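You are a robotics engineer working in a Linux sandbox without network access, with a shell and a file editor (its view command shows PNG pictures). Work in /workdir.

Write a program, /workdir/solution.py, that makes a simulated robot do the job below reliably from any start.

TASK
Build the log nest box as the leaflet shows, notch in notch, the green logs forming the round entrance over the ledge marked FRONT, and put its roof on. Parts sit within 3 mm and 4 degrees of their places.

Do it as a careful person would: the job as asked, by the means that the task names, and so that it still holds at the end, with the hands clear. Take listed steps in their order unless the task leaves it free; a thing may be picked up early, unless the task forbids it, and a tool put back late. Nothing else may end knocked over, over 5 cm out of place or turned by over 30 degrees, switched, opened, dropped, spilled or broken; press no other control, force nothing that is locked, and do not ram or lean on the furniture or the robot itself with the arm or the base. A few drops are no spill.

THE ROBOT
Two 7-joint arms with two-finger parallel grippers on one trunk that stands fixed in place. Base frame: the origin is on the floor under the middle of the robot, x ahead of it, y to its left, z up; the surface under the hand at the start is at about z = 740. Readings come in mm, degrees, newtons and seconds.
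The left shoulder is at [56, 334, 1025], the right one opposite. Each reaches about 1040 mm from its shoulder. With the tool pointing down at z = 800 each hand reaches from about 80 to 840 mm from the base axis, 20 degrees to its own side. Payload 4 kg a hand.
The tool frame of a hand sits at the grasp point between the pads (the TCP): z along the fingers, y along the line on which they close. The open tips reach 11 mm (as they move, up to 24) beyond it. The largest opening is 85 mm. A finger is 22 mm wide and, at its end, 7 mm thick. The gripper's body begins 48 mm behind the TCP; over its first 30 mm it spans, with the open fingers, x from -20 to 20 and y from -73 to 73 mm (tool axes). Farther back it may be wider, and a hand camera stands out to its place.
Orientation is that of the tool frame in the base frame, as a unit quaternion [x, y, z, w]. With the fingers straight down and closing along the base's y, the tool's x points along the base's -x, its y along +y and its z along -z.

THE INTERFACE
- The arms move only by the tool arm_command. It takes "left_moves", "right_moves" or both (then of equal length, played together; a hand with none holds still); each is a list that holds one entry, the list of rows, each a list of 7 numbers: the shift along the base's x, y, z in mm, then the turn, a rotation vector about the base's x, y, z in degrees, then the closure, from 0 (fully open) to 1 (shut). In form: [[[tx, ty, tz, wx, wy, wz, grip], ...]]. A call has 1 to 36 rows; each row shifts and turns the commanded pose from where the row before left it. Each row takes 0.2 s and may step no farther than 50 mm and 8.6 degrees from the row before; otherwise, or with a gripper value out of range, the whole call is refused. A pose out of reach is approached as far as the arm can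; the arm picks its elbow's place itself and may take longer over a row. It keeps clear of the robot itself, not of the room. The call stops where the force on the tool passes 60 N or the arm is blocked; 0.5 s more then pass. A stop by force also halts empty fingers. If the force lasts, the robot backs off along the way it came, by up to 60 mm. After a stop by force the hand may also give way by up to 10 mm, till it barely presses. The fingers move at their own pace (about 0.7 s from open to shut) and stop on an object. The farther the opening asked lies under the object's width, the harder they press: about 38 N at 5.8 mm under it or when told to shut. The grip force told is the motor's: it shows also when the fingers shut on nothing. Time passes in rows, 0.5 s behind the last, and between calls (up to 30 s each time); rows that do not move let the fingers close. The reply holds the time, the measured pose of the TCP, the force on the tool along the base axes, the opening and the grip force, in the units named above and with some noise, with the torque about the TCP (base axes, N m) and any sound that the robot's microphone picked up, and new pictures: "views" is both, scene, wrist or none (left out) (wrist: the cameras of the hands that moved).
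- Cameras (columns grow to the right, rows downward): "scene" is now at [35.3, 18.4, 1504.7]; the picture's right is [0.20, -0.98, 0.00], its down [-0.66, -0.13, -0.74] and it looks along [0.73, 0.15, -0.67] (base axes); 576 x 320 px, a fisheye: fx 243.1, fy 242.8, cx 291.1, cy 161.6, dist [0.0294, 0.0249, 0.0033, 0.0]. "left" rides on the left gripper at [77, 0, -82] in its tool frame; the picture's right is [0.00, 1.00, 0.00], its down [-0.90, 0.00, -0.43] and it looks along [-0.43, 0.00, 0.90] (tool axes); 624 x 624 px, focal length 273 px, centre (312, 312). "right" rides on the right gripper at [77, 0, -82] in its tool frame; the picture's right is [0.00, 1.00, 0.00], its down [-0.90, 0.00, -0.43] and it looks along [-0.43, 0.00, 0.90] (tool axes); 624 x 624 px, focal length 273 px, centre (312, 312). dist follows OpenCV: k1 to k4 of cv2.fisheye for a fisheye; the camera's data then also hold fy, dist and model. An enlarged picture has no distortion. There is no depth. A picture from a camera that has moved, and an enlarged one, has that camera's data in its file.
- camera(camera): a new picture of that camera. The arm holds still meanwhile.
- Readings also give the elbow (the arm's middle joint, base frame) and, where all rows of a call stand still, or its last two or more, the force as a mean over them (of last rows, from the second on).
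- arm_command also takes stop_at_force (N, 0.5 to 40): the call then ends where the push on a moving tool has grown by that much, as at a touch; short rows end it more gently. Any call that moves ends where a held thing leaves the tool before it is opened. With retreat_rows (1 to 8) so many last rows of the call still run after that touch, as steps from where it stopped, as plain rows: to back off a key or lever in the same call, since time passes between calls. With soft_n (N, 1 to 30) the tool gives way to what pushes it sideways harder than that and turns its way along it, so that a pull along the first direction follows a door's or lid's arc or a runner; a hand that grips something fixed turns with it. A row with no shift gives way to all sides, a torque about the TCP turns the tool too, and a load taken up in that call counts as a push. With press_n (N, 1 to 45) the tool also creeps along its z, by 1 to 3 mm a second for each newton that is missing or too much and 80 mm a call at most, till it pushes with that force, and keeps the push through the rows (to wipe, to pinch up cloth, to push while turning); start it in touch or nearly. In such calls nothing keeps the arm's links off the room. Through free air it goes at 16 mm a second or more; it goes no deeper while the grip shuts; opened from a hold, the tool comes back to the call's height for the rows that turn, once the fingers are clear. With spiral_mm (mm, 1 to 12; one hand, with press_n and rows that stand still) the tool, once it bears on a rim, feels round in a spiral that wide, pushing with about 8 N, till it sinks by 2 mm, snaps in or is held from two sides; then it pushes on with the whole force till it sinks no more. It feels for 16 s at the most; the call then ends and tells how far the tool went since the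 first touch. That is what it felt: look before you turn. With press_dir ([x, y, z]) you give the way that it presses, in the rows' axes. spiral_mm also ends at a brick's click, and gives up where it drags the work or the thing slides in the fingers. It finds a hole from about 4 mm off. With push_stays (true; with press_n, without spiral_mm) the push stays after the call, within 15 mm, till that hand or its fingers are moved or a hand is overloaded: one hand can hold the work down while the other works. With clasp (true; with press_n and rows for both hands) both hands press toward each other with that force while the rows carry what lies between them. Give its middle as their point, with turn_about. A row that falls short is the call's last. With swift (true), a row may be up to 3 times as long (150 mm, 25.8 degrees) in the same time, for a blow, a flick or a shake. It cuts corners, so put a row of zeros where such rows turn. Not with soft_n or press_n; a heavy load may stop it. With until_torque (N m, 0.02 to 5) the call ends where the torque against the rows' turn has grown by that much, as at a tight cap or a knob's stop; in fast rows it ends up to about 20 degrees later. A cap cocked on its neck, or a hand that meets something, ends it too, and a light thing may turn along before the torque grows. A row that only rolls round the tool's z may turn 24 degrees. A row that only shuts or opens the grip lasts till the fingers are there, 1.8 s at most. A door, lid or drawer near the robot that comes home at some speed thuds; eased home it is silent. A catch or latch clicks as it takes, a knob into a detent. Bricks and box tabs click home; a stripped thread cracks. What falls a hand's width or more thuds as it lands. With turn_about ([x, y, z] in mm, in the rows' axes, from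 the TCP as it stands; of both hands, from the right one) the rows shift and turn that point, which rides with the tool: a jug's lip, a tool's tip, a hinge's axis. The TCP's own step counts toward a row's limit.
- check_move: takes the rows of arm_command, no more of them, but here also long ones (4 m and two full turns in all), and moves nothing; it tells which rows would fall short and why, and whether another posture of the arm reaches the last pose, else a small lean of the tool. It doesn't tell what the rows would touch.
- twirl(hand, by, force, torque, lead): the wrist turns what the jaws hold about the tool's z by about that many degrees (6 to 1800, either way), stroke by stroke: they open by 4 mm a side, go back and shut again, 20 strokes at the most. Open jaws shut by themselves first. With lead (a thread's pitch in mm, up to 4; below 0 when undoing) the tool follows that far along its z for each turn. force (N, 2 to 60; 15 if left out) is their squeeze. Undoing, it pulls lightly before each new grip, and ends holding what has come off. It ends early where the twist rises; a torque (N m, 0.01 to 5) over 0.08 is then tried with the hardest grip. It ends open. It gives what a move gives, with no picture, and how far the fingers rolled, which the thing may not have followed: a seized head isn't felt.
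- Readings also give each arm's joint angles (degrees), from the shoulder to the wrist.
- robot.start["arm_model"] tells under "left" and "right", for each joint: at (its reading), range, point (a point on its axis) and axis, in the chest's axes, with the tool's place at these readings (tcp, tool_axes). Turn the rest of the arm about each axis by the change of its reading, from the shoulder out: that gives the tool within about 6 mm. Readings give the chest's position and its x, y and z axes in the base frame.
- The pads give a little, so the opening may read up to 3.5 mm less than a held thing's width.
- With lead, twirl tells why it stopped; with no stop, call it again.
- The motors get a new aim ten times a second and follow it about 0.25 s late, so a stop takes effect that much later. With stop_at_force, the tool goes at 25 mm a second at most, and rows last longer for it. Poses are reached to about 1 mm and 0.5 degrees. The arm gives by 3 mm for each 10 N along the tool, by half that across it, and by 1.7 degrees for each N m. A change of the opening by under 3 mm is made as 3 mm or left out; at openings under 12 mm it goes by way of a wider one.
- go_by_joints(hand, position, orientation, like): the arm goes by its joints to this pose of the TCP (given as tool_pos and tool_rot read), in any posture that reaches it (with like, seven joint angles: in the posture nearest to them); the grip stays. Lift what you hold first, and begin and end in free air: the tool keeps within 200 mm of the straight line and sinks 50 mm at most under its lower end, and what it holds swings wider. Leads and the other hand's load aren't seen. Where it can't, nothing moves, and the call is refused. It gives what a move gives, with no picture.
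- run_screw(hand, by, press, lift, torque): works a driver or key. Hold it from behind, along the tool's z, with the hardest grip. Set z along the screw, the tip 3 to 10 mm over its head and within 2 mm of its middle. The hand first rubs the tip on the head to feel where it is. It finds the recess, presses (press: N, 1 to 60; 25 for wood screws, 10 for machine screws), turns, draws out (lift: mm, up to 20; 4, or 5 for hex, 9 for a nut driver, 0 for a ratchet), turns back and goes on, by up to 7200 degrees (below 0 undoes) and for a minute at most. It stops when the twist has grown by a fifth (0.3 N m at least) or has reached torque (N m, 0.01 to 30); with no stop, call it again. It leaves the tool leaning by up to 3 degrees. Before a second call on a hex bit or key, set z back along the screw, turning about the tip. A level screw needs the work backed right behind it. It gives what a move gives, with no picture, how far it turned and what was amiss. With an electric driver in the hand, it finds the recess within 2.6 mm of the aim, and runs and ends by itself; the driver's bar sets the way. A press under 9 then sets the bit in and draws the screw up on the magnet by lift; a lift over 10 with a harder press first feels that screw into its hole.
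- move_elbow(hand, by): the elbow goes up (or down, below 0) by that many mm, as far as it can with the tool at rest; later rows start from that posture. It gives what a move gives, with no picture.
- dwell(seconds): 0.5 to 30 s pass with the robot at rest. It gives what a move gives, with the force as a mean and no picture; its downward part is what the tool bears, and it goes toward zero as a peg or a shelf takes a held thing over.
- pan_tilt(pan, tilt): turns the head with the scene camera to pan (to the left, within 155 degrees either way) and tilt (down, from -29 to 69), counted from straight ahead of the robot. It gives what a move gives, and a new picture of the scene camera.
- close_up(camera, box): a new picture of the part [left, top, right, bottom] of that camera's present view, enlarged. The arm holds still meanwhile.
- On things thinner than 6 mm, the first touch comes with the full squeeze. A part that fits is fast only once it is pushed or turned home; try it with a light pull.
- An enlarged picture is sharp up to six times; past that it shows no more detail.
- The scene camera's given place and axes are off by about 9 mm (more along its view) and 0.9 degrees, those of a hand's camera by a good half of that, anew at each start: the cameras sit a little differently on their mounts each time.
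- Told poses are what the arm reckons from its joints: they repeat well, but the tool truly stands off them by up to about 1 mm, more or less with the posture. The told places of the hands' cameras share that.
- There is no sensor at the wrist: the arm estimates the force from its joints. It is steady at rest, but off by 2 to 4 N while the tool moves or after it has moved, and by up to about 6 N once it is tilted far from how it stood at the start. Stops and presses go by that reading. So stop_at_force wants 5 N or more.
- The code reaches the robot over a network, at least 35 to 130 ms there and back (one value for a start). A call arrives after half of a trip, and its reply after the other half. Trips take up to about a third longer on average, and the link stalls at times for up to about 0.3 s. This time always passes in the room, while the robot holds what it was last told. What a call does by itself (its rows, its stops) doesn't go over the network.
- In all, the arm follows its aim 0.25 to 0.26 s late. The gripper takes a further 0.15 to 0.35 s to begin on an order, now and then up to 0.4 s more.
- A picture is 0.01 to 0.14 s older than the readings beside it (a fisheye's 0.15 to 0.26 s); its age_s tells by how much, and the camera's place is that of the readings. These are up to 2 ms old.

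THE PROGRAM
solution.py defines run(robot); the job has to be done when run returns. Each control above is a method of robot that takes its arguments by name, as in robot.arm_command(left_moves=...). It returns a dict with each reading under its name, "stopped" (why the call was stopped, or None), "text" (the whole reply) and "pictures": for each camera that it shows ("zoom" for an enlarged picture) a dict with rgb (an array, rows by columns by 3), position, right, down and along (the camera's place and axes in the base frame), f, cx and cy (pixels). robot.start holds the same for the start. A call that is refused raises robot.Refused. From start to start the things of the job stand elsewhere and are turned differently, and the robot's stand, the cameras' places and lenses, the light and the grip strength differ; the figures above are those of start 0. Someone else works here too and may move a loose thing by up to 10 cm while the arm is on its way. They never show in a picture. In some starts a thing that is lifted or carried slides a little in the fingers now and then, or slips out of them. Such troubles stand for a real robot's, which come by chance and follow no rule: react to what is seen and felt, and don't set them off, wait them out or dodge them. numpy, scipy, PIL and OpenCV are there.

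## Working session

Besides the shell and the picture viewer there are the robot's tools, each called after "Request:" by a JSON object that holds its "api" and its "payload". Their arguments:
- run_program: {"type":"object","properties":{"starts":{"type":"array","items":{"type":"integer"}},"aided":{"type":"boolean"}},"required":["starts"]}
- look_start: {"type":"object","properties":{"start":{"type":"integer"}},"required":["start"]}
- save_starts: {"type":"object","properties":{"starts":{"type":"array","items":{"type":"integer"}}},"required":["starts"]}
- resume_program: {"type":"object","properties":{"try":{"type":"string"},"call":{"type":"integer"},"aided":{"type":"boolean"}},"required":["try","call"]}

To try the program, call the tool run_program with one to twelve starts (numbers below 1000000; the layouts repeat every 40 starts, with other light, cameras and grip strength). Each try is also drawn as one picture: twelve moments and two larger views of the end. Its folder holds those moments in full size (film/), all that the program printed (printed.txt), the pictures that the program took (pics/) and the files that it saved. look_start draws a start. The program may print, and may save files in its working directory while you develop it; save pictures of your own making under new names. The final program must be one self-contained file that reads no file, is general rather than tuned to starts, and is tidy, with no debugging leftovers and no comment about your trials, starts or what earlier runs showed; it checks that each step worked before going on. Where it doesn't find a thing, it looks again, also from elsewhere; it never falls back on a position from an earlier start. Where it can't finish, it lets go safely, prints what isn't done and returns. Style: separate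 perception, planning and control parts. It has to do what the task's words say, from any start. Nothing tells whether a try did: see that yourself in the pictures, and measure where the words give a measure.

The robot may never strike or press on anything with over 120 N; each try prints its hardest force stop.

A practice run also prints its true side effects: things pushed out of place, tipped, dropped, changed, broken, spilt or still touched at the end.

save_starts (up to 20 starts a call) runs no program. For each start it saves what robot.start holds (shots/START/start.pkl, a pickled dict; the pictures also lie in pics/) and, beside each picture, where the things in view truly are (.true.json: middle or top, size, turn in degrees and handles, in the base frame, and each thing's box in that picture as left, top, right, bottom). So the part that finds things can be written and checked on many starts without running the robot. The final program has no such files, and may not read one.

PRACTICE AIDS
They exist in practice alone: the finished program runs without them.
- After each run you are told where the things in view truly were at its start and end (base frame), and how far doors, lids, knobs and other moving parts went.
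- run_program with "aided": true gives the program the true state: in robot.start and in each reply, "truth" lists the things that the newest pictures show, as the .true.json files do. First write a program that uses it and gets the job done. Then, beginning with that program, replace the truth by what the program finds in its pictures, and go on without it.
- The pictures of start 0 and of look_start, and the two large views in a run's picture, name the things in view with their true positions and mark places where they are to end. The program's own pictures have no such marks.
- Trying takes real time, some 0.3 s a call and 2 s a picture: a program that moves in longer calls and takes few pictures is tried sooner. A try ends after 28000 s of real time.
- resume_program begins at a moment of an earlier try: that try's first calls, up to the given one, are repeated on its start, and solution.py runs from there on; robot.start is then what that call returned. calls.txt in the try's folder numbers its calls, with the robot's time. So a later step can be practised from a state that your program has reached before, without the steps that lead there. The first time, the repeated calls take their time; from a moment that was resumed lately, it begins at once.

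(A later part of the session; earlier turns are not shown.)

```bash
cd /workdir && cat src/4_planning.py
```

```text
# ======================================================================================
# Planning
# ======================================================================================

PITCHES = (0, 10, 20, 30, 38, 45, 52, 60)
LEANS = (0, -3, 3, -6, 6)   # of a part about its length as it is set in, to gain reach
BERTH = 14.0                # the room that travelling keeps
BEHIND = 140.0              # the hands cross the table no farther behind the box's axis than this
AWKWARD_COST = 8.0          # of a hold at a part's end or by its top
RELAY_COST = 14.0           # of setting a part down on the way and taking it anew
ROOM_ROUND_PART = Solid([box((-85, 85), (-45, 45), (-35, 35))]).surfaces(8.0)[0]


def tool_at(position, yaw=0.0, pitch=0.0):
    """The tool pointing down, its camera toward yaw and its fingers swung that way by pitch."""
    return frame(position, yaw, pitch, 180)


def tool_for_camera(position, yaw, pitch):
    """The tool's pose that puts its camera at a position."""
    return tool_at(position, yaw, pitch) @ frame((-77, 0, 82))


class Reach:
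    """How comfortably an arm gets its tool to poses, with the elbow up."""

    def __init__(self, start, hand):
        model = start["arm_model"][hand]
        shoulder, elbow, wrist = np.array(model["point"])[[1, 3, 5]]
        self.shoulder = np.array(model["point"][0]) * (1, 1, 0) + (0, 0, shoulder[2]) + start["chest position"]
        self.upper, self.fore = np.linalg.norm(elbow - shoulder), np.linalg.norm(wrist - elbow)
        self.hand = np.linalg.norm(model["tcp"] - wrist)
        self.side = np.sign(self.shoulder[1])
        self.roll_sign = -np.sign(np.dot(model["axis"][6], np.array(model["tool_axes"])[2]))

    def wrist(self, tool):
        return tool[..., :3, 3] - self.hand * tool[..., :3, 2]

    def azimuth(self, tool):
        out = self.wrist(tool) - self.shoulder
        return np.degrees(np.arctan2(out[..., 1], out[..., 0]))

    def posture(self, tool):
        """The reach to spare, the wrist's downward bend and the hand's roll."""
        out = self.wrist(tool) - self.shoulder
        span, level = np.linalg.norm(out, axis=-1), np.linalg.norm(out[..., :2], axis=-1)
        corner = np.arccos(np.clip((self.fore ** 2 + span ** 2 - self.upper ** 2) / (2 * self.fore * span), -1, 1))
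        dip = np.arctan2(tool[..., 2, 2], (tool[..., :2, 2] * out[..., :2]).sum(axis=-1) / level)
        roll = wrap(np.degrees(np.arctan2(tool[..., 1, 0], tool[..., 0, 0])) - self.azimuth(tool))
        return self.upper + self.fore - span, np.degrees(np.arctan2(out[..., 2], level) - corner - dip), roll

    def strain(self, tool):
        """0 for an easy pose, more near full stretch or a straight wrist, infinite out of reach."""
        spare, bend, roll = self.posture(tool)
        strain = ((45 - spare).clip(0) / 14) ** 2 + ((28 - bend).clip(0) / 8) ** 2 + (roll / 150) ** 2
        return np.where((9 < spare) & (spare < 405) & (10 < bend) & (bend < 112) & (abs(roll) < 135), strain, np.inf)

    def eased(self, tool):
        """The pose, drawn in where it is too far and pitched less where the wrist would be straight."""
        for _ in range(30):
            spare, bend, _ = self.posture(tool)
            if spare < 8:
                inward = (self.shoulder - self.wrist(tool)) * (1, 1, 0)
                tool = frame(4 * inward / np.linalg.norm(inward)) @ tool
            elif (bend < 10 or spare > 405) and tool[2, 0] > 0:
                tool = tool @ frame(pitch=3)
            else:
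                break
        return tool

    def angles(self, tool):
        """The tool's yaw, counted on as the wrist's range allows, and its pitch and roll."""
        yaw, pitch, roll = Rotation.from_matrix(tool[:3, :3]).as_euler("ZYX", degrees=True)
        return np.array([self.azimuth(tool) + wrap(yaw - self.azimuth(tool)), -pitch, roll % 360])


class Skyline:
    """How high the table and some parts rise, mm by mm, with the parts grown by a margin."""

    def __init__(self, parts, margin):
        pieces = [apply(part.pose, piece) for part in parts for piece in part.kind.bulk.pieces]
        corners = np.concatenate(pieces)[:, :2]
        self.origin = np.floor(corners.min(axis=0) - margin - 3)
        self.heights = np.full(np.int32(corners.max(axis=0) + margin + 4 - self.origin), TABLE_Z + margin)
        for piece in pieces:
            low = np.int32(piece[:, :2].min(axis=0) - margin - self.origin)
            high = np.int32(piece[:, :2].max(axis=0) + margin + 2 - self.origin)
            window = slice(low[0], high[0]), slice(low[1], high[1])
            cells = np.moveaxis(np.mgrid[window], 0, -1) + self.origin
            outline, faces = ConvexHull(piece[:, :2]).equations, ConvexHull(piece).equations
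            faces = faces[faces[:, 2] > 0.02]
            top = ((margin - faces[:, 3] - cells @ faces[:, :2].T) / faces[:, 2]).min(axis=-1)
            inside = (cells @ outline[:, :2].T + outline[:, 2]).max(axis=-1) <= margin
            self.heights[window] = np.maximum(self.heights[window], top.clip(max=piece[:, 2].max() + margin) * inside)

    def headroom(self, poses, points):
        """How far the points could sink from each pose; below 0, how far they have to rise."""
        points = apply(poses, points)
        cells = np.rint(points[..., :2] - self.origin).astype(int).clip(0, np.array(self.heights.shape) - 1)
        return (points[..., 2] - self.heights[cells[..., 0], cells[..., 1]]).min(axis=-1)


def hovering(tool, points, skyline):
    """The pose straight above the given one at which the points just clear the skyline."""
    return raised(tool, max(-skyline.headroom(tool, points), 0))


def route(reach, start, goal, points, skyline, back_limit, floor=TABLE_Z):
    """Poses from start to goal along which the points clear the skyline and the floor."""
    def line(a, b):
        ends = [np.concatenate([tool[:3, 3], reach.angles(tool)]) for tool in (a, b)]
        span = np.abs(ends[1] - ends[0])
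        count = int(max(np.linalg.norm(span[:2]) / 12, span[3:].max() / 4)) + 2
        return [frame(point[:3], *point[3:]) for point in np.linspace(*ends, count)]

    def in_front(tool):
        return frame((min(back_limit - apply(tool, points)[:, 0].max(), 0), 0, 0)) @ tool

    crossing = line(start, goal)
    if len(crossing) > 4:
        crossing = [in_front(tool) for tool in line(in_front(start), in_front(goal))]
    poses = np.array(line(start, crossing[0]) + crossing + line(crossing[-1], goal))
    for _ in range(2):
        lowest = apply(poses, points)[..., 2].min(axis=1)
        heights = poses[:, 2, 3] + np.maximum(-skyline.headroom(poses, points), floor - lowest).clip(0)
        heights = np.minimum(np.maximum.accumulate(heights), np.maximum.accumulate(heights[::-1])[::-1])
        gone = np.cumsum(np.linalg.norm(np.diff(poses[:, :2, 3], axis=0, prepend=poses[:1, :2, 3]), axis=1))
        poses[:, 2, 3] = (heights - 0.8 * np.abs(gone - gone[:, None])).max(axis=1)
        poses = np.array([reach.eased(tool) for tool in poses])
    return [*poses, goal]


def viewing_poses(reach, point, height, back_limit, count=5):
    """Tool poses at a height that see a point from ways as unlike each other as the arm can take."""
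    poses = []
    for yaw, pitch in itertools.product(range(-160, 161, 20), (0, 15, 30, 45)):
        pose = tool_for_camera(point, yaw, pitch)
        sight = pose[:3, :3] @ (-0.23, 0, 0.97)
        pose = frame(sight * (height - pose[2, 3]) / sight[2]) @ pose
        if reach.strain(pose) < 2.5 and max(apply(pose, HAND_FITTINGS[0])[:, 0]) < back_limit:
            poses.append(pose)
    chosen = sorted(poses, key=lambda pose: abs(heading(pose)))[:1]
    while len(chosen) < min(count, len(poses)):
        chosen.append(max(poses, key=lambda pose: min(np.linalg.norm(step_between(pose, other)[3:])
                                                      for other in chosen)))
    return sorted(chosen, key=heading)


def survey_poses(reach, round_=0):
    """Tool poses that look over an arm's side of the table; each round looks from other places."""
    shift, yaw = ((0, 0), (-45, -25), (55, 25))[round_ % 3]
    places = ((580, 460), (750, 400), (750, 190), (580, 260), (580, 50))
    return [tool_for_camera((x - abs(shift), reach.side * (y + shift), TABLE_Z + 360), reach.side * yaw, 15)
            for x, y in places]


@functools.cache
def holds(kind):
    """The tool's poses on a part, in the part's frame, and how awkward each is."""
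    plain = [(offset, kind.tip_z, pitch, (offset / 30) ** 2) for offset in kind.offsets for pitch in PITCHES]
    awkward = [(*place, pitch, AWKWARD_COST) for place in kind.awkward for pitch in PITCHES[:6:2]]
    to_tcp = frame((0, 0, 10 - finger_reach(kind.width)))
    poses, costs = [], []
    for yaw, (offset, tip_z, pitch, cost) in itertools.product((0,) if kind.two_way else (0, 180), plain + awkward):
        z = tip_z + 10 * np.cos(np.radians(pitch)) + 11 * np.sin(np.radians(pitch))
        poses.append(frame(yaw=yaw) @ tool_at((offset, 0, z), 0, pitch) @ to_tcp)
        costs.append(((pitch - 15) / 28) ** 2 + cost)
    return np.array(poses), np.array(costs)


def stances(kind, pose, leans=(0,)):
    """A part's pose each way round that it is alike, with each lean about the floor of its notches."""
    seat = frame((0, 0, -8.5))
    return np.array([pose @ frame(yaw=yaw) @ seat @ frame(roll=lean) @ inverse(seat)
                     for yaw in ((0, 180) if kind.two_way else (0,)) for lean in leans])


def cheapest(costs):
    return np.unravel_index(costs.argmin(), costs.shape)


class Access:
    """What it costs each hand, with each hold, to take a part from a pose or to leave it there."""

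    def __init__(self, reaches, kind, pose, skylines, leans=(0,)):
        self.tools = stances(kind, pose, leans)[:, None] @ holds(kind)[0]
        above = raised(self.tools, kind.drop_in + BERTH + 2)
        strain = np.array([np.maximum(reach.strain(self.tools), reach.strain(above)) for reach in reaches])
        self.openings = np.zeros(self.tools.shape[:2])
        for opening in kind.openings:
            untried = np.isfinite(strain).any(axis=0) & (self.openings == 0)
            clear = [skyline.headroom(self.tools[untried], hand_skin(opening)) >= 0 for skyline in skylines]
            self.openings[untried] = opening * np.all(clear, axis=0)
        tightness = np.where(self.openings > 0, ((kind.openings[0] - self.openings) / 5) ** 2, np.inf)
        self.by_stance = strain + tightness + (np.resize(leans, (len(self.tools), 1)) / 2.2) ** 2
        self.costs = self.by_stance.min(axis=1) + holds(kind)[1] / 2

    def grip(self, hand, hold):
        """The tool's pose and the opening that suit a hand and a hold best."""
        stance = self.by_stance[hand, :, hold].argmin()
        return self.tools[stance, hold], self.openings[stance, hold]


class Handover:
    """What it costs each hand, with each hold, to pass a part to the other, which takes it a quarter turn round.

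    The part lies along x at the meeting place, and each hand slants to its own side.
    """

    def __init__(self, reaches, kind, turns, places):
        def strain(reach, tools):
            slanted = (reach.side * tools[:, 1, 2] < -0.3) & (tools[:, 2, 2] < -0.3) & (tools[:, 0, 0] > 0)
            return np.where(slanted, reach.strain(tools), np.inf)

        def stations(tools):
            return apply(tools, [(0, 0, 14), (0, 0, -70)])[..., 0]

        gives = holds(kind)[0]
        self.costs, self.ways = np.full((2, len(gives)), np.inf), {}
        for (turned, relative), giver, place, yaw, roll in itertools.product(turns, (0, 1), places, (0, 180), (-45, 45)):
            meeting = frame(place, yaw, 0, roll)
            for stance in stances(turned, relative):
                takes, awkwardness = stance @ holds(turned)[0], holds(turned)[1]
                apart = stations(gives)[:, None] - stations(takes)
                clear = (apart * np.sign(apart[..., :1]) >= (38, 60)).all(axis=-1)
                giving = strain(reaches[giver], meeting @ gives) + holds(kind)[1] / 2
                taking = strain(reaches[1 - giver], meeting @ takes) + awkwardness / 2
                costs = np.where(clear, giving[:, None] + taking, np.inf) + (place[2] - TABLE_Z) / 25 + abs(place[1]) / 150
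                for hold in np.flatnonzero(costs.min(axis=1) < self.costs[giver]):
                    self.costs[giver, hold] = costs[hold].min()
                    self.ways[giver, hold] = meeting, Part(turned, meeting @ stance), costs[hold].argmin()


@dataclass
class Transfer:
    """One pick and place: of a part, by a hand, to a slot, to the other hand or else to a spot on the table."""
    part: Part
    hand: str
    hold: np.ndarray                    # the tool's pose in the part's frame
    opening: float
    goal: np.ndarray                    # the part's pose at the end
    slot: Slot | None = None
    onward: "Transfer | None" = None    # the other hand's share


class Planner:
    """Chooses which part goes where next, and how."""

    def __init__(self, reaches, base, top):
        self.hands, self.reaches = list(reaches), list(reaches.values())
        self.base, self.top, self.slots = base, top, leaflet()
        self.finished = [base] + [Part(slot.kind, base.pose @ slot.pose) for slot in self.slots]
        self.after_step = {slot.step: Skyline(self.finished[:index + 2], 5.0)
                           for index, slot in enumerate(self.slots[:-1])}
        self.after_step[self.slots[-1].step] = self.after_step[self.slots[-2].step]
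        self.placing = {}
        for count, slot in enumerate(self.slots, 2):
            access = Access(self.reaches, slot.kind, base.pose @ slot.pose, [Skyline(self.finished[:count], 1.0)], LEANS)
            access.costs[:, holds(slot.kind)[1] >= AWKWARD_COST] = np.inf
            self.placing[slot] = access
        self.loose, self.built, self.picking = [], [], {}

    def next_transfer(self, loose, built):
        """The next pick and place: fallen parts are stood up first, then the first empty slot is filled."""
        self.loose, self.built = loose, built
        present = Skyline(built + loose, 1.0)
        self.picking = {part: Access(self.reaches, part.kind, part.pose, [present]) for part in loose}
        slots = self.slots[len(built) - 1:]
        needed, there = Counter(slot.kind for slot in slots), Counter(part.kind for part in loose)
        for part in loose:
            if there[part.kind] > needed[part.kind]:
                turns = [turn for turn in part.kind.turns if (needed - there)[turn[0]]] or part.kind.turns
                if transfer := self.turning(part, turns) or self.unblocking(part):
                    return transfer
        return self.building(slots)

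    def transfer(self, part, hand, hold, tool, **ending):
        """The transfer that takes a loose part and brings the tool to a pose."""
        taking, opening = self.picking[part].grip(hand, hold)
        on_part = inverse(part.pose) @ taking
        return Transfer(part, self.hands[hand], on_part, opening, tool @ inverse(on_part), **ending)

    def placement(self, part, placing, slot=None):
        costs = self.picking[part].costs + placing.costs
        if np.isinf(costs).all():
            return None
        return self.transfer(part, *cheapest(costs), placing.grip(*cheapest(costs))[0], slot=slot)

    def building(self, slots):
        """A transfer toward filling the first slot, unless a part has to be got out of the growing box's way."""
        @functools.cache
        def later(part, step):
            if step > 2 and distance(part.pose, self.base.pose) > 340:
                return later(part, 2)
            return Access(self.reaches, part.kind, part.pose, [self.after_step[step]])

        costs = np.full((len(self.loose), len(slots)), 1e4)
        for (i, part), (j, slot) in itertools.product(enumerate(self.loose), enumerate(slots)):
            if part.kind is slot.kind:
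                picks, places = (later(part, slot.step) if j else self.picking[part]).costs, self.placing[slot].costs
                relayed = RELAY_COST + places.min() + min(picks.min(), RELAY_COST if j else 1e3)
                crowding = np.exp(-distance(part.pose, self.base.pose) / 300)
                costs[i, j] = min((picks + places).min(), relayed, 1e3) + 0.1 * j * crowding
        pairs = {slots[j]: self.loose[i] for i, j in zip(*linear_sum_assignment(costs)) if costs[i, j] < 1e4}
        for slot, part in pairs.items():
            if slot is not slots[0] and later(part, slots[0].step).costs.min() >= AWKWARD_COST:
                if rescue := self.relay(part, self.placing[slot].costs):
                    return rescue
        if slots[0] not in pairs:
            return None
        part, placing = pairs[slots[0]], self.placing[slots[0]]
        picks = self.picking[part].costs
        if (picks + placing.costs).min() >= RELAY_COST + picks.min() + placing.costs.min():
            if relay := self.relay(part, placing.costs):
                return relay
        return self.placement(part, placing, slots[0]) or self.unblocking(part)

    def turning(self, part, turns):
        """A transfer toward giving a part a quarter turn about its length, from hand to hand."""
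        handover = Handover(self.reaches, part.kind, turns, self.meeting_places(part))
        costs = self.picking[part].costs + handover.costs
        if np.isinf(costs).all():
            return self.relay(part, handover.costs)
        giver, hold = cheapest(costs)
        meeting, turned, taking = handover.ways[giver, hold]
        arriving = np.full((2, len(holds(turned.kind)[0])), np.inf)
        arriving[1 - giver, taking] = 0
        spot = self.best_spot(turned, arriving, 0, part)
        if spot is None:
            return None
        on_part = holds(turned.kind)[0][taking]
        onward = Transfer(turned, self.hands[1 - giver], on_part, min(turned.kind.width + 26, 85),
                          spot.grip(1 - giver, taking)[0] @ inverse(on_part))
        return self.transfer(part, giver, hold, meeting @ holds(part.kind)[0][hold], onward=onward)

    def meeting_places(self, part):
        """Points at which two slanted hands could meet, each as low as the other parts allow."""
        tools = [frame(roll=-45 * reach.side) @ tool_at((x, 0, 20), 0, pitch)
                 for reach in self.reaches for x, pitch in ((-40, 38), (0, 15), (50, 0))]
        room = np.concatenate([apply(tool, hand_skin(50)) for tool in tools] + [ROOM_ROUND_PART])
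        places = np.array([frame((self.base.pose[0, 3] + x, y, TABLE_Z))
                           for x in (-120, -70, -20, 30) for y in range(-360, 361, 45)])
        heights = -Skyline(self.built + self.others(part), 1.5 * BERTH).headroom(places, room)
        return places[:, :3, 3] + np.outer(heights, (0, 0, 1))

    def unblocking(self, part):
        """A transfer that takes away a neighbour which keeps the fingers from a part."""
        def gap(other):
            return other.kind.bulk.distance(apply(inverse(other.pose) @ part.pose, part.kind.skin)).min()

        if np.isinf(self.picking[part].costs).all():
            for other in sorted(self.others(part), key=gap):
                if gap(other) < 0.7 * other.kind.shape.high[2] + 8 and (relay := self.relay(other, 0)):
                    return relay
        return None

    def others(self, part):
        return [other for other in self.loose if other is not part]

    def relay(self, part, onward):
        """A transfer to a free spot from which the part can go on at the onward costs, if there is one."""
        spot = self.best_spot(part, self.picking[part].costs, onward, part)
        return spot and self.placement(part, spot)

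    def best_spot(self, part, arriving, onward, leaving):
        """The access to the free spot that is cheapest to come to and to go on from, once a loose part has left."""
        def cost(access):
            return (arriving + access.costs).min() + (access.costs + onward).min()

        def rough_cost(spot):
            return cost(Access(self.reaches, part.kind, spot, [])) + distance(spot, part.pose) / 300

        if np.isinf(arriving).all():
            return None
        others = self.others(leaving)
        skylines = [Skyline(self.finished[:-1] + others, 3.0)]
        spots = sorted(self.free_spots(part.kind, others), key=rough_cost)[:40]
        best = min((Access(self.reaches, part.kind, spot, skylines) for spot in spots), key=cost, default=None)
        return best if best and np.isfinite(cost(best)) else None

    def free_spots(self, kind, others):
        """Poses on the table at which a part would have room all round, even beside the finished box."""
        skyline = Skyline(self.finished + others, 24.0)
        grid = itertools.product(np.arange(-240, BEHIND, 30), np.arange(-570, 571, 30),
                                 range(-90, 90 if kind.two_way else 270, 30))
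        spots = np.array([resting(kind, *apply(self.base.pose, (x, y, 0))[:2], yaw) for x, y, yaw in grid])
        corners = apply(spots, kind.bulk.pieces[0])
        spots = spots[(self.top.distance(corners).max(axis=1) < -25)
                      & (corners[..., 0].max(axis=1) < self.base.pose[0, 3] + BEHIND)]
        return [spot for spot in spots if skyline.headroom(spot, kind.skin) > -24.5]
```

```bash
cd /workdir && cat src/5_control.py src/6_job.py; cat devtail.py
```

```text
# ======================================================================================
# Control
# ======================================================================================

class Stopped(Exception):
    """A move ended before its goal."""


class Dropped(Stopped):
    """The held part left the fingers."""


class Arm:
    """One arm: it keeps the commanded pose and turns goals into smooth rows."""

    def __init__(self, robot, hand):
        self.robot, self.hand = robot, hand
        self.reach = Reach(robot.start, hand)
        self.mount_error, self.tint = np.zeros(6), np.zeros(2)
        self.read(robot.start)
        self.commanded = self.pose
        self.closure = 1 - min(self.opening, 85.0) / 85

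    def read(self, reply):
        self.pose = np.eye(4)
        self.pose[:3, :3] = Rotation.from_quat(reply[f"{self.hand}_tool_rot"]).as_matrix()
        self.pose[:3, 3] = reply[f"{self.hand}_tool_pos"]
        self.opening = reply[f"{self.hand}_gripper_width"]
        self.joints = reply[f"{self.hand}_joint angles"]
        self.force = np.array(reply[f"{self.hand}_ft_force"])

    def view_of(self, reply):
        view = View(reply["pictures"][self.hand], self.pose, self.opening)
        return view.balance(self.tint).calibrate(self.mount_error)

    def look(self):
        return self.view_of(self.robot.camera(camera=self.hand))

    def rows_to(self, goals, speed):
        """Rows that ease along straight lines through the goals, at speed mm a row."""
        poses = np.array([self.commanded, *goals])
        points = np.array([[*pose[:3, 3], *self.reach.angles(pose)] for pose in poses])
        rolled = self.reach.azimuth(self.commanded) + self.reach.roll_sign * self.joints[6]
        points[0, 3] = rolled + wrap(points[0, 3] - rolled)
        steps, wrist_steps = np.diff(points, axis=0), np.diff(self.reach.wrist(poses), axis=0)
        lengths = np.max([np.linalg.norm(steps[:, :3], axis=1) / speed, np.linalg.norm(wrist_steps, axis=1) / 42,
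                          np.abs(steps[:, 3:]).sum(axis=1) / 7.5], axis=0)
        times = np.cumsum([0, *(lengths + 1e-6)])
        ticks = np.linspace(0, times[-1], int(times[-1]) + 2)
        ticks = np.convolve(np.pad(ticks, 2, mode="edge"), (0.25, 0.5, 0.25), "valid")
        path = [frame(p[:3], *p[3:]) for p in np.transpose([np.interp(ticks, times, c) for c in points.T])]
        return [[*map(float, step_between(a, b)), self.closure] for a, b in zip(path, path[1:])]

    def send(self, rows, look=False, **options):
        reply = self.robot.arm_command(**{f"{self.hand}_moves": [rows]}, views="wrist" if look else "none", **options)
        self.read(reply)
        if reply["stopped"]:
            self.commanded = self.pose
            raise (Dropped if "left the tool" in reply["stopped"] else Stopped)(reply["stopped"])
        return self.view_of(reply) if look else None

    def move(self, *goals, opening=None, speed=36.0, look=False, **options):
        """Goes through the goals at speed mm a row; with look, it gives the view from the last."""
        if opening is not None:
            self.closure = 1 - opening / 85
        rows = self.rows_to(goals, speed)
        for first in range(0, len(rows), 36):
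            view = self.send(rows[first:first + 36], look and first + 36 >= len(rows), **options)
        self.commanded = goals[-1]
        if "stop_at_force" not in options:
            drift = step_between(self.commanded, self.pose)
            self.commanded = shifted(self.commanded, drift * (0.6 if np.abs(drift).max() < 3 else 1))
        return view

    def feel_to(self, *goals, force=10.0):
        """Goes slowly through the goals, or to a touch; tells whether it touched."""
        try:
            self.move(*goals, speed=4.5, stop_at_force=force)
        except Dropped:
            raise
        except Stopped:
            return True
        return False

    def bear_down(self):
        """Presses down with a light push; gives the view from there."""
        view = self.send([[0.0] * 6 + [self.closure]] * 8, True, press_n=14.0, press_dir=[0, 0, -1])
        self.commanded = self.pose
        return view

    def rise(self, by, **options):
        return self.move(self.reach.eased(raised(self.commanded, by)), speed=14, **options)

    def grip(self, opening, look=False):
        self.closure = 1 - opening / 85
        return self.send([[0.0] * 6 + [self.closure]], look)


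class Grasp:
    """A part in a hand; it follows how the part slides in the fingers."""

    SAG = 12.0      # how far the part may hang lower than is known, on the way

    def __init__(self, arm, kind, hold, view):
        self.arm, self.kind, self.hold = arm, kind, hold
        self.first_hold, self.first_view = hold, view
        self.firm = True

    def load(self):
        """Points of the space that the part may take up, in the tool frame."""
        down = self.arm.commanded[:3, :3].T @ (0, 0, -self.SAG)
        skin = apply(inverse(self.hold), self.kind.skin)
        return np.concatenate([skin, skin + down])

    def check(self, view):
        moved = slide(self.first_view, view, self.kind, self.first_view.tool @ inverse(self.first_hold))
        self.firm = moved is not None and moved[2, 3] > -11
        if moved is not None:
            self.hold = inverse(moved) @ self.first_hold

    def height_over(self, goal):
        return self.arm.pose[2, 3] - (goal @ self.hold)[2, 3]

    def let_down(self, goal):
        """Lowers the part onto a pose by feel; gives how high above the pose it comes to bear."""
        arm, tool = self.arm, goal @ self.hold
        touched = arm.feel_to(raised(tool, arm.commanded[2, 3] - tool[2, 3]), raised(tool, -1.5))
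        trace("  set", touched, deviation(goal, arm.pose @ inverse(self.hold)), arm.force)  # dev
        if touched or self.height_over(goal) > 1.5:
            self.check(arm.bear_down())
            trace("  borne", deviation(goal, arm.pose @ inverse(self.hold)), arm.force)  # dev
        return self.height_over(goal)

    def seat(self, goal):
        """Lets the part into its notches, trying a little to each side if it bears on a rim."""
        for along, across in ((0, 0), (0, 1.5), (0, -1.5), (2.5, 0), (-2.5, 0), (4.5, 0), (-4.5, 0)):
            height = self.let_down(goal @ frame((along, across, 0)))
            if height < 2.5:
                return True
            self.arm.rise(20)
            if height > self.kind.drop_in + 6 or not self.firm:
                break
        return False


# ======================================================================================
# The job
# ======================================================================================

OVER_ALL = TABLE_Z + 105    # an empty hand travels above the tallest loose part
LIFT = 46.0                 # a part is lifted clear of the loose logs before it is carried


class GiveUp(Exception):
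    """The job can't be finished."""


def trace(*words):  # dev
    pass  # dev
def show(parts):  # dev
    return "; ".join(f"{p.kind.name} {p.pose[:3, 3].round()} {deviation(frame(p.pose[:3, 3], heading(p.pose)), p.pose)[3:5].round()} {heading(p.pose):.0f} r{getattr(p, 'rating', 0):.2f}" for p in parts)  # dev
for _kind, _name in zip(KINDS, "wall up down gable roof WALLFLAT GREENFLAT GABLEFLAT".split()):  # dev
    _kind.name = _name  # dev


class Builder:
    """Builds the box; it keeps what is known of the loose parts and of the box so far."""

    def __init__(self, robot):
        self.arms = {hand: Arm(robot, hand) for hand in ("left", "right")}
        self.slots = leaflet()
        self.loose, self.built = [], []
        self.bases = {}         # the base's pose as each arm reckons it
        self.working = None     # the arm that is out over the table
        self.planner = None

    def empty_slots(self):
        return self.slots[len(self.built[1:]):]

    def missing(self):
        return still_needed([slot.kind for slot in self.empty_slots()], self.loose)

    def back_limit(self):
        return self.built[0].pose[0, 3] + BEHIND

    # ---- getting about

    def park(self, arm):
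        rest = tool_at((450, arm.reach.side * 420, TABLE_Z + 290))
        arm.move(*self.way(arm, rest) if self.built else [rest])
        if self.working is arm:
            self.working = None

    def take_turn(self, arm):
        if self.working not in (None, arm):
            self.park(self.working)
        self.working = arm

    def way(self, arm, goal, grasp=None, floor=OVER_ALL):
        """Poses that lead to the goal clear of everything known."""
        points = hand_skin(45)
        if grasp:
            points, floor = np.concatenate([hand_skin(grasp.kind.width), grasp.load()]), TABLE_Z + LIFT - grasp.SAG
        skyline = Skyline(self.built + self.loose, BERTH)
        return route(arm.reach, arm.commanded, goal, points, skyline, self.back_limit(), floor)

    def travel(self, arm, goal, grasp=None, floor=OVER_ALL, **options):
        """Goes to the goal, with the other arm out of the way; gives the view from there."""
        self.take_turn(arm)
        return arm.move(*self.way(arm, goal, grasp, floor), look=True, **options)

    # ---- finding things

    def get_bearings(self):
        """Finds the base, calibrates the hand cameras on it and finds the parts."""
        for arm in self.arms.values():
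            self.park(arm)
        views = []
        for hand, arm in self.arms.items():
            wide, base = self.look_for_base(arm)
            self.built = [Part(BASE, base)]
            poses = viewing_poses(arm.reach, base[:3, 3], TABLE_Z + 150, base[0, 3] + BEHIND / 2)
            close = [self.travel(arm, pose) for pose in poses]
            arm.mount_error, base = calibrate(close + facing(wide, base, 2), base)
            self.bases[hand] = frame((*base[:2, 3], TABLE_Z), heading(base))
            views += [view.calibrate(arm.mount_error) for view in wide + close]
            trace(hand, arm.mount_error, base[:3, 3], heading(base))  # dev
        self.built = [Part(BASE, self.bases["left"])]
        table = TableMap(views)
        self.planner = Planner({hand: arm.reach for hand, arm in self.arms.items()}, self.built[0], table.top())
        self.loose = find_parts(table, self.missing(), self.built, self.planner.top, 0.42)
        trace("start missing", [kind.name for kind in self.missing()])  # dev

    def look_for_base(self, arm):
        """An arm's views of its side of the table, and the base's pose in them."""
        self.take_turn(arm)
        views = []
        for round_ in range(3):
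            wide = [arm.move(pose, look=True) for pose in survey_poses(arm.reach, round_)]
            if not views:
                arm.tint = np.median([view.table_tint() for view in wide], axis=0)
                wide = [view.balance(arm.tint) for view in wide]
            views += wide
            if (base := find_base(views)) is not None:
                return views, base
        raise GiveUp("the base was not found")

    def neighbours(self, part):
        return [other for other in self.built + self.loose if other is not part and distance(other.pose, part.pose) < 260]

    def confirm(self, part, view):
        """Refines a loose part's pose; tells whether the view shows it there."""
        others = self.neighbours(part)
        pose = locate([view], part.kind, part.pose, others, ON_TABLE)
        rating = support([view], part.kind, pose, others) or 0.0
        trace("  look", rating, deviation(part.pose, pose)[[0, 1, 5]])  # dev
        if rating > 0.42:
            part.pose = pose
        return rating > 0.42

    def in_slot(self, hand, views):
        """How well the views bear out that the first empty slot is filled."""
        slot = self.empty_slots()[0]
        nominal = self.bases[hand] @ slot.pose
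        pose = locate(views, slot.kind, nominal, self.built, IN_BOX, (4, 3), against_table=False)
        rating = support(views, slot.kind, pose, self.built) or 0.0
        trace("  check", deviation(nominal, pose), rating)  # dev
        return rating

    def note_filled(self):
        self.built.append(self.planner.finished[len(self.built)])

    def take_stock(self, views, doubted, least):
        """Finds the doubted loose parts anew, and the missing ones."""
        self.loose = [part for part in self.loose if part not in doubted]
        found = find_parts(TableMap(views), self.missing(), self.built + self.loose, self.planner.top, least, doubted)
        self.loose += found
        trace("found", show([p for p in found if not any(p.kind is q.kind and distance(p.pose, q.pose) < 3 for q in doubted)]), "missing", [kind.name for kind in self.missing()])  # dev

    def look_round(self, place):
        """Looks at a place from several sides, for what has changed there."""
        height = max(part.pose[2, 3] + 80 for part in self.built + self.loose if distance(part.pose, place) < 260
                     or part.kind is BASE).clip(TABLE_Z + 170)
        point = (*place[:2, 3], TABLE_Z + 20)
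        poses = {arm: viewing_poses(arm.reach, point, height, self.back_limit()) for arm in self.arms.values()}
        arm = max(poses, key=lambda arm: 200 * len(poses[arm]) + arm.reach.side * place[1, 3])
        views = [self.travel(arm, pose) for pose in poses[arm]]
        if views and distance(place, self.built[0].pose) < 150 and self.empty_slots()[0].kind in self.missing():
            if self.in_slot(arm.hand, views) > 0.6:
                self.note_filled()
        self.take_stock(views, [part for part in self.loose if views and distance(part.pose, place) < 130], 0.55)

    def survey(self, arm, round_):
        """Looks over an arm's side of the table, for parts that have moved or are missing."""
        def near(view, part):
            return distance(view.camera, part.pose) < 200

        views = [self.travel(arm, pose) for pose in survey_poses(arm.reach, round_)]
        shown = [part for part in self.loose if sum(near(view, part) for view in facing(views, part.pose)) > 1]
        self.take_stock(views, shown, 0.42 if round_ else 0.55)

    def search(self, place):
        """Looks round a place and then farther, until nothing is missing."""
        self.look_round(place)
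        arms = sorted(self.arms.values(), key=lambda arm: -arm.reach.side * place[1, 3])
        for round_, arm in itertools.product(range(2), arms):
            if self.missing():
                self.survey(arm, round_)

    # ---- handling parts

    def approach(self, transfer):
        """Brings the open hand over a part; tells whether the part is where it was thought to be."""
        arm, part = self.arms[transfer.hand], transfer.part
        planned, skin = part.pose, hand_skin(transfer.opening)
        low = hovering(planned @ transfer.hold, skin, Skyline(self.built + self.loose, BERTH))
        high = arm.reach.eased(raised(low, max(OVER_ALL - apply(low, skin)[:, 2].min(), 0)))
        for goal, floor in ((high, OVER_ALL), (low, TABLE_Z)):
            if not self.confirm(part, self.travel(arm, goal, floor=floor, opening=transfer.opening)):
                self.loose.remove(part)
                self.search(planned)
                return False
            if np.abs(deviation(planned, part.pose)).max() > 5:
                return False
        return True

    def pick(self, transfer):
        """Takes the part that the hand is over and lifts it; gives the grasp, or None if it has none."""
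        arm, part = self.arms[transfer.hand], transfer.part
        tool = part.pose @ transfer.hold
        above = raised(tool, arm.commanded[2, 3] - tool[2, 3])
        if not arm.feel_to(above, tool):
            view, meant = arm.grip(0, look=True), Part(part.kind, part.pose)
            trace("  grip", arm.opening, deviation(tool, arm.pose), arm.force)  # dev
            if (abs(arm.opening - part.kind.width) < 2.5 and self.confirm(part, view)
                    and abs(deviation(meant.pose, part.pose)[0]) < 3):
                along, _, up = (inverse(meant.pose) @ arm.pose)[:3, 3] - transfer.hold[:3, 3]
                self.loose.remove(part)
                grasp = Grasp(arm, part.kind, frame((along, 0, up)) @ transfer.hold, view)
                arm.rise(LIFT)
                return grasp
            arm.grip(min(max(transfer.opening, arm.opening + 8), 85))
        trace("NO GRIP")  # dev
        arm.move(above, speed=15)
        self.search(part.pose)
        return None

    def carry(self, grasp, goal):
        """Brings a held part over a pose, and sees how it sits in the fingers."""
        hover = hovering(goal @ grasp.hold, grasp.load(), Skyline(self.built + self.loose, BERTH))
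        grasp.check(self.travel(grasp.arm, hover, grasp))

    def let_go(self, arm, opening):
        arm.grip(opening)
        return arm.rise(50, look=True)

    def set_down(self, grasp, goal, opening):
        """Leaves a held part on the table."""
        self.carry(grasp, goal)
        grasp.let_down(goal)
        self.let_go(grasp.arm, opening)
        self.loose.append(Part(grasp.kind, goal))
        if not grasp.firm:
            self.search(goal)

    def set_in(self, grasp, transfer):
        """Sets a held part in its slot; if it hangs badly or doesn't go in, it is put back."""
        goal = self.bases[transfer.hand] @ inverse(self.built[0].pose) @ transfer.goal
        self.carry(grasp, goal)
        if not grasp.firm or not grasp.seat(goal):
            trace("PUT BACK")  # dev
            self.set_down(grasp, transfer.part.pose, transfer.opening)
        elif self.in_slot(transfer.hand, [self.let_go(grasp.arm, grasp.kind.openings[0])]) > 0.4:
            self.note_filled()
        else:
            trace("NOT SEEN IN SLOT")  # dev
            self.search(goal)

    def hand_over(self, grasp, transfer):
        """Passes a held part to the other hand, which sets it down with another face up."""
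        giver, taker, onward = grasp.arm, self.arms[transfer.onward.hand], transfer.onward
        grasp.check(self.travel(giver, transfer.goal @ grasp.hold, grasp))
        if not grasp.firm:
            return self.set_down(grasp, transfer.part.pose, transfer.opening)
        pose = giver.pose @ inverse(grasp.hold) @ inverse(transfer.goal) @ onward.part.pose
        tool = pose @ onward.hold
        ready = tool @ frame((0, 0, -70))
        taker.move(*self.way(taker, ready @ frame((0, 0, -60)), floor=TABLE_Z), ready, opening=onward.opening)
        touched = taker.feel_to(tool)
        view = None if touched else taker.grip(0, look=True)
        trace("HANDOVER", touched, taker.opening, deviation(tool, taker.pose), taker.force, giver.force, np.round(giver.joints), np.round(taker.joints))  # dev
        taken = not touched and abs(taker.opening - onward.part.kind.width) < 2.5
        leaver = giver if taken else taker
        leaver.grip(min(leaver.opening + 24, 85))
        leaver.move(leaver.commanded @ frame((0, 0, -130)), speed=20)
        self.park(leaver)
        if taken:
            self.working = taker
            self.set_down(Grasp(taker, onward.part.kind, onward.hold, view), onward.goal, onward.part.kind.openings[0])
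        else:
            self.set_down(grasp, transfer.part.pose, transfer.opening)

    def carry_out(self, transfer):
        grasp = self.approach(transfer) and self.pick(transfer)
        if grasp and transfer.slot:
            self.set_in(grasp, transfer)
        elif grasp and transfer.onward:
            self.hand_over(grasp, transfer)
        elif grasp:
            self.set_down(grasp, transfer.goal, grasp.kind.openings[0])

    def after_drop(self):
        """Gets the empty hand clear and finds where the part has landed."""
        arm = self.working
        place = arm.pose
        trace("DROPPED at", arm.pose[:3, 3])  # dev
        arm.rise(40)
        self.search(place)

    def fill_next_slot(self):
        slot = self.empty_slots()[0]
        for _ in range(14):
            transfer = self.planner.next_transfer(self.loose, self.built)
            if transfer is None:
                raise GiveUp("no part that fits is within reach")
            trace(transfer.slot.name if transfer.slot else "TURN" if transfer.onward else "relay", transfer.part.kind.name, transfer.hand, transfer.part.pose[:2, 3], self.arms[transfer.hand].reach.angles(transfer.part.pose @ transfer.hold), transfer.hold[:3, 3], transfer.opening, "" if transfer.slot else transfer.goal[:3, 3])  # dev
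            try:
                self.carry_out(transfer)
            except Dropped:
                self.after_drop()
            if slot not in self.empty_slots():
                return
        raise GiveUp("a part could not be set in")

    def build(self):
        self.get_bearings()
        if self.missing():
            self.search(self.built[0].pose)
        while self.empty_slots():
            self.fill_next_slot()
        self.park(self.working)


def run(robot):
    builder = Builder(robot)
    try:
        builder.build()
    except (GiveUp, Stopped) as reason:
        print("Not finished:", reason)




# ---- development recorder (not part of the final program)
_run = run
class _Rec:
    def __init__(s, r):
        s._r = r; s.start = r.start; s.Refused = r.Refused; s.log = [('start', {}, s._strip(r.start))]
    def _strip(s, r):
        d = {k: v for k, v in r.items() if k not in ('pictures', 'text')}
        d['pictures'] = {c: {k: v for k, v in p.items() if k != 'rgb'} for c, p in r.get('pictures', {}).items()}
        return d
    def __getattr__(s, name):
        f = getattr(s._r, name)
        def call(**kw):
            r = f(**kw); s.log.append((name, kw, s._strip(r))); return r
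        return call
def run(robot):
    import pickle
    global trace
    rec = _Rec(robot); out = open('trace.txt', 'w'); np.set_printoptions(suppress=True, linewidth=200)
    def trace(*words):
        print(len(rec.log) - 1, *[np.round(w, 1) if isinstance(w, np.ndarray) else round(float(w), 2) if isinstance(w, (float, np.floating)) else w for w in words], file=out, flush=True)
    try:
        _run(rec)
    finally:
        pickle.dump(rec.log, open('log.pkl', 'wb'))
```

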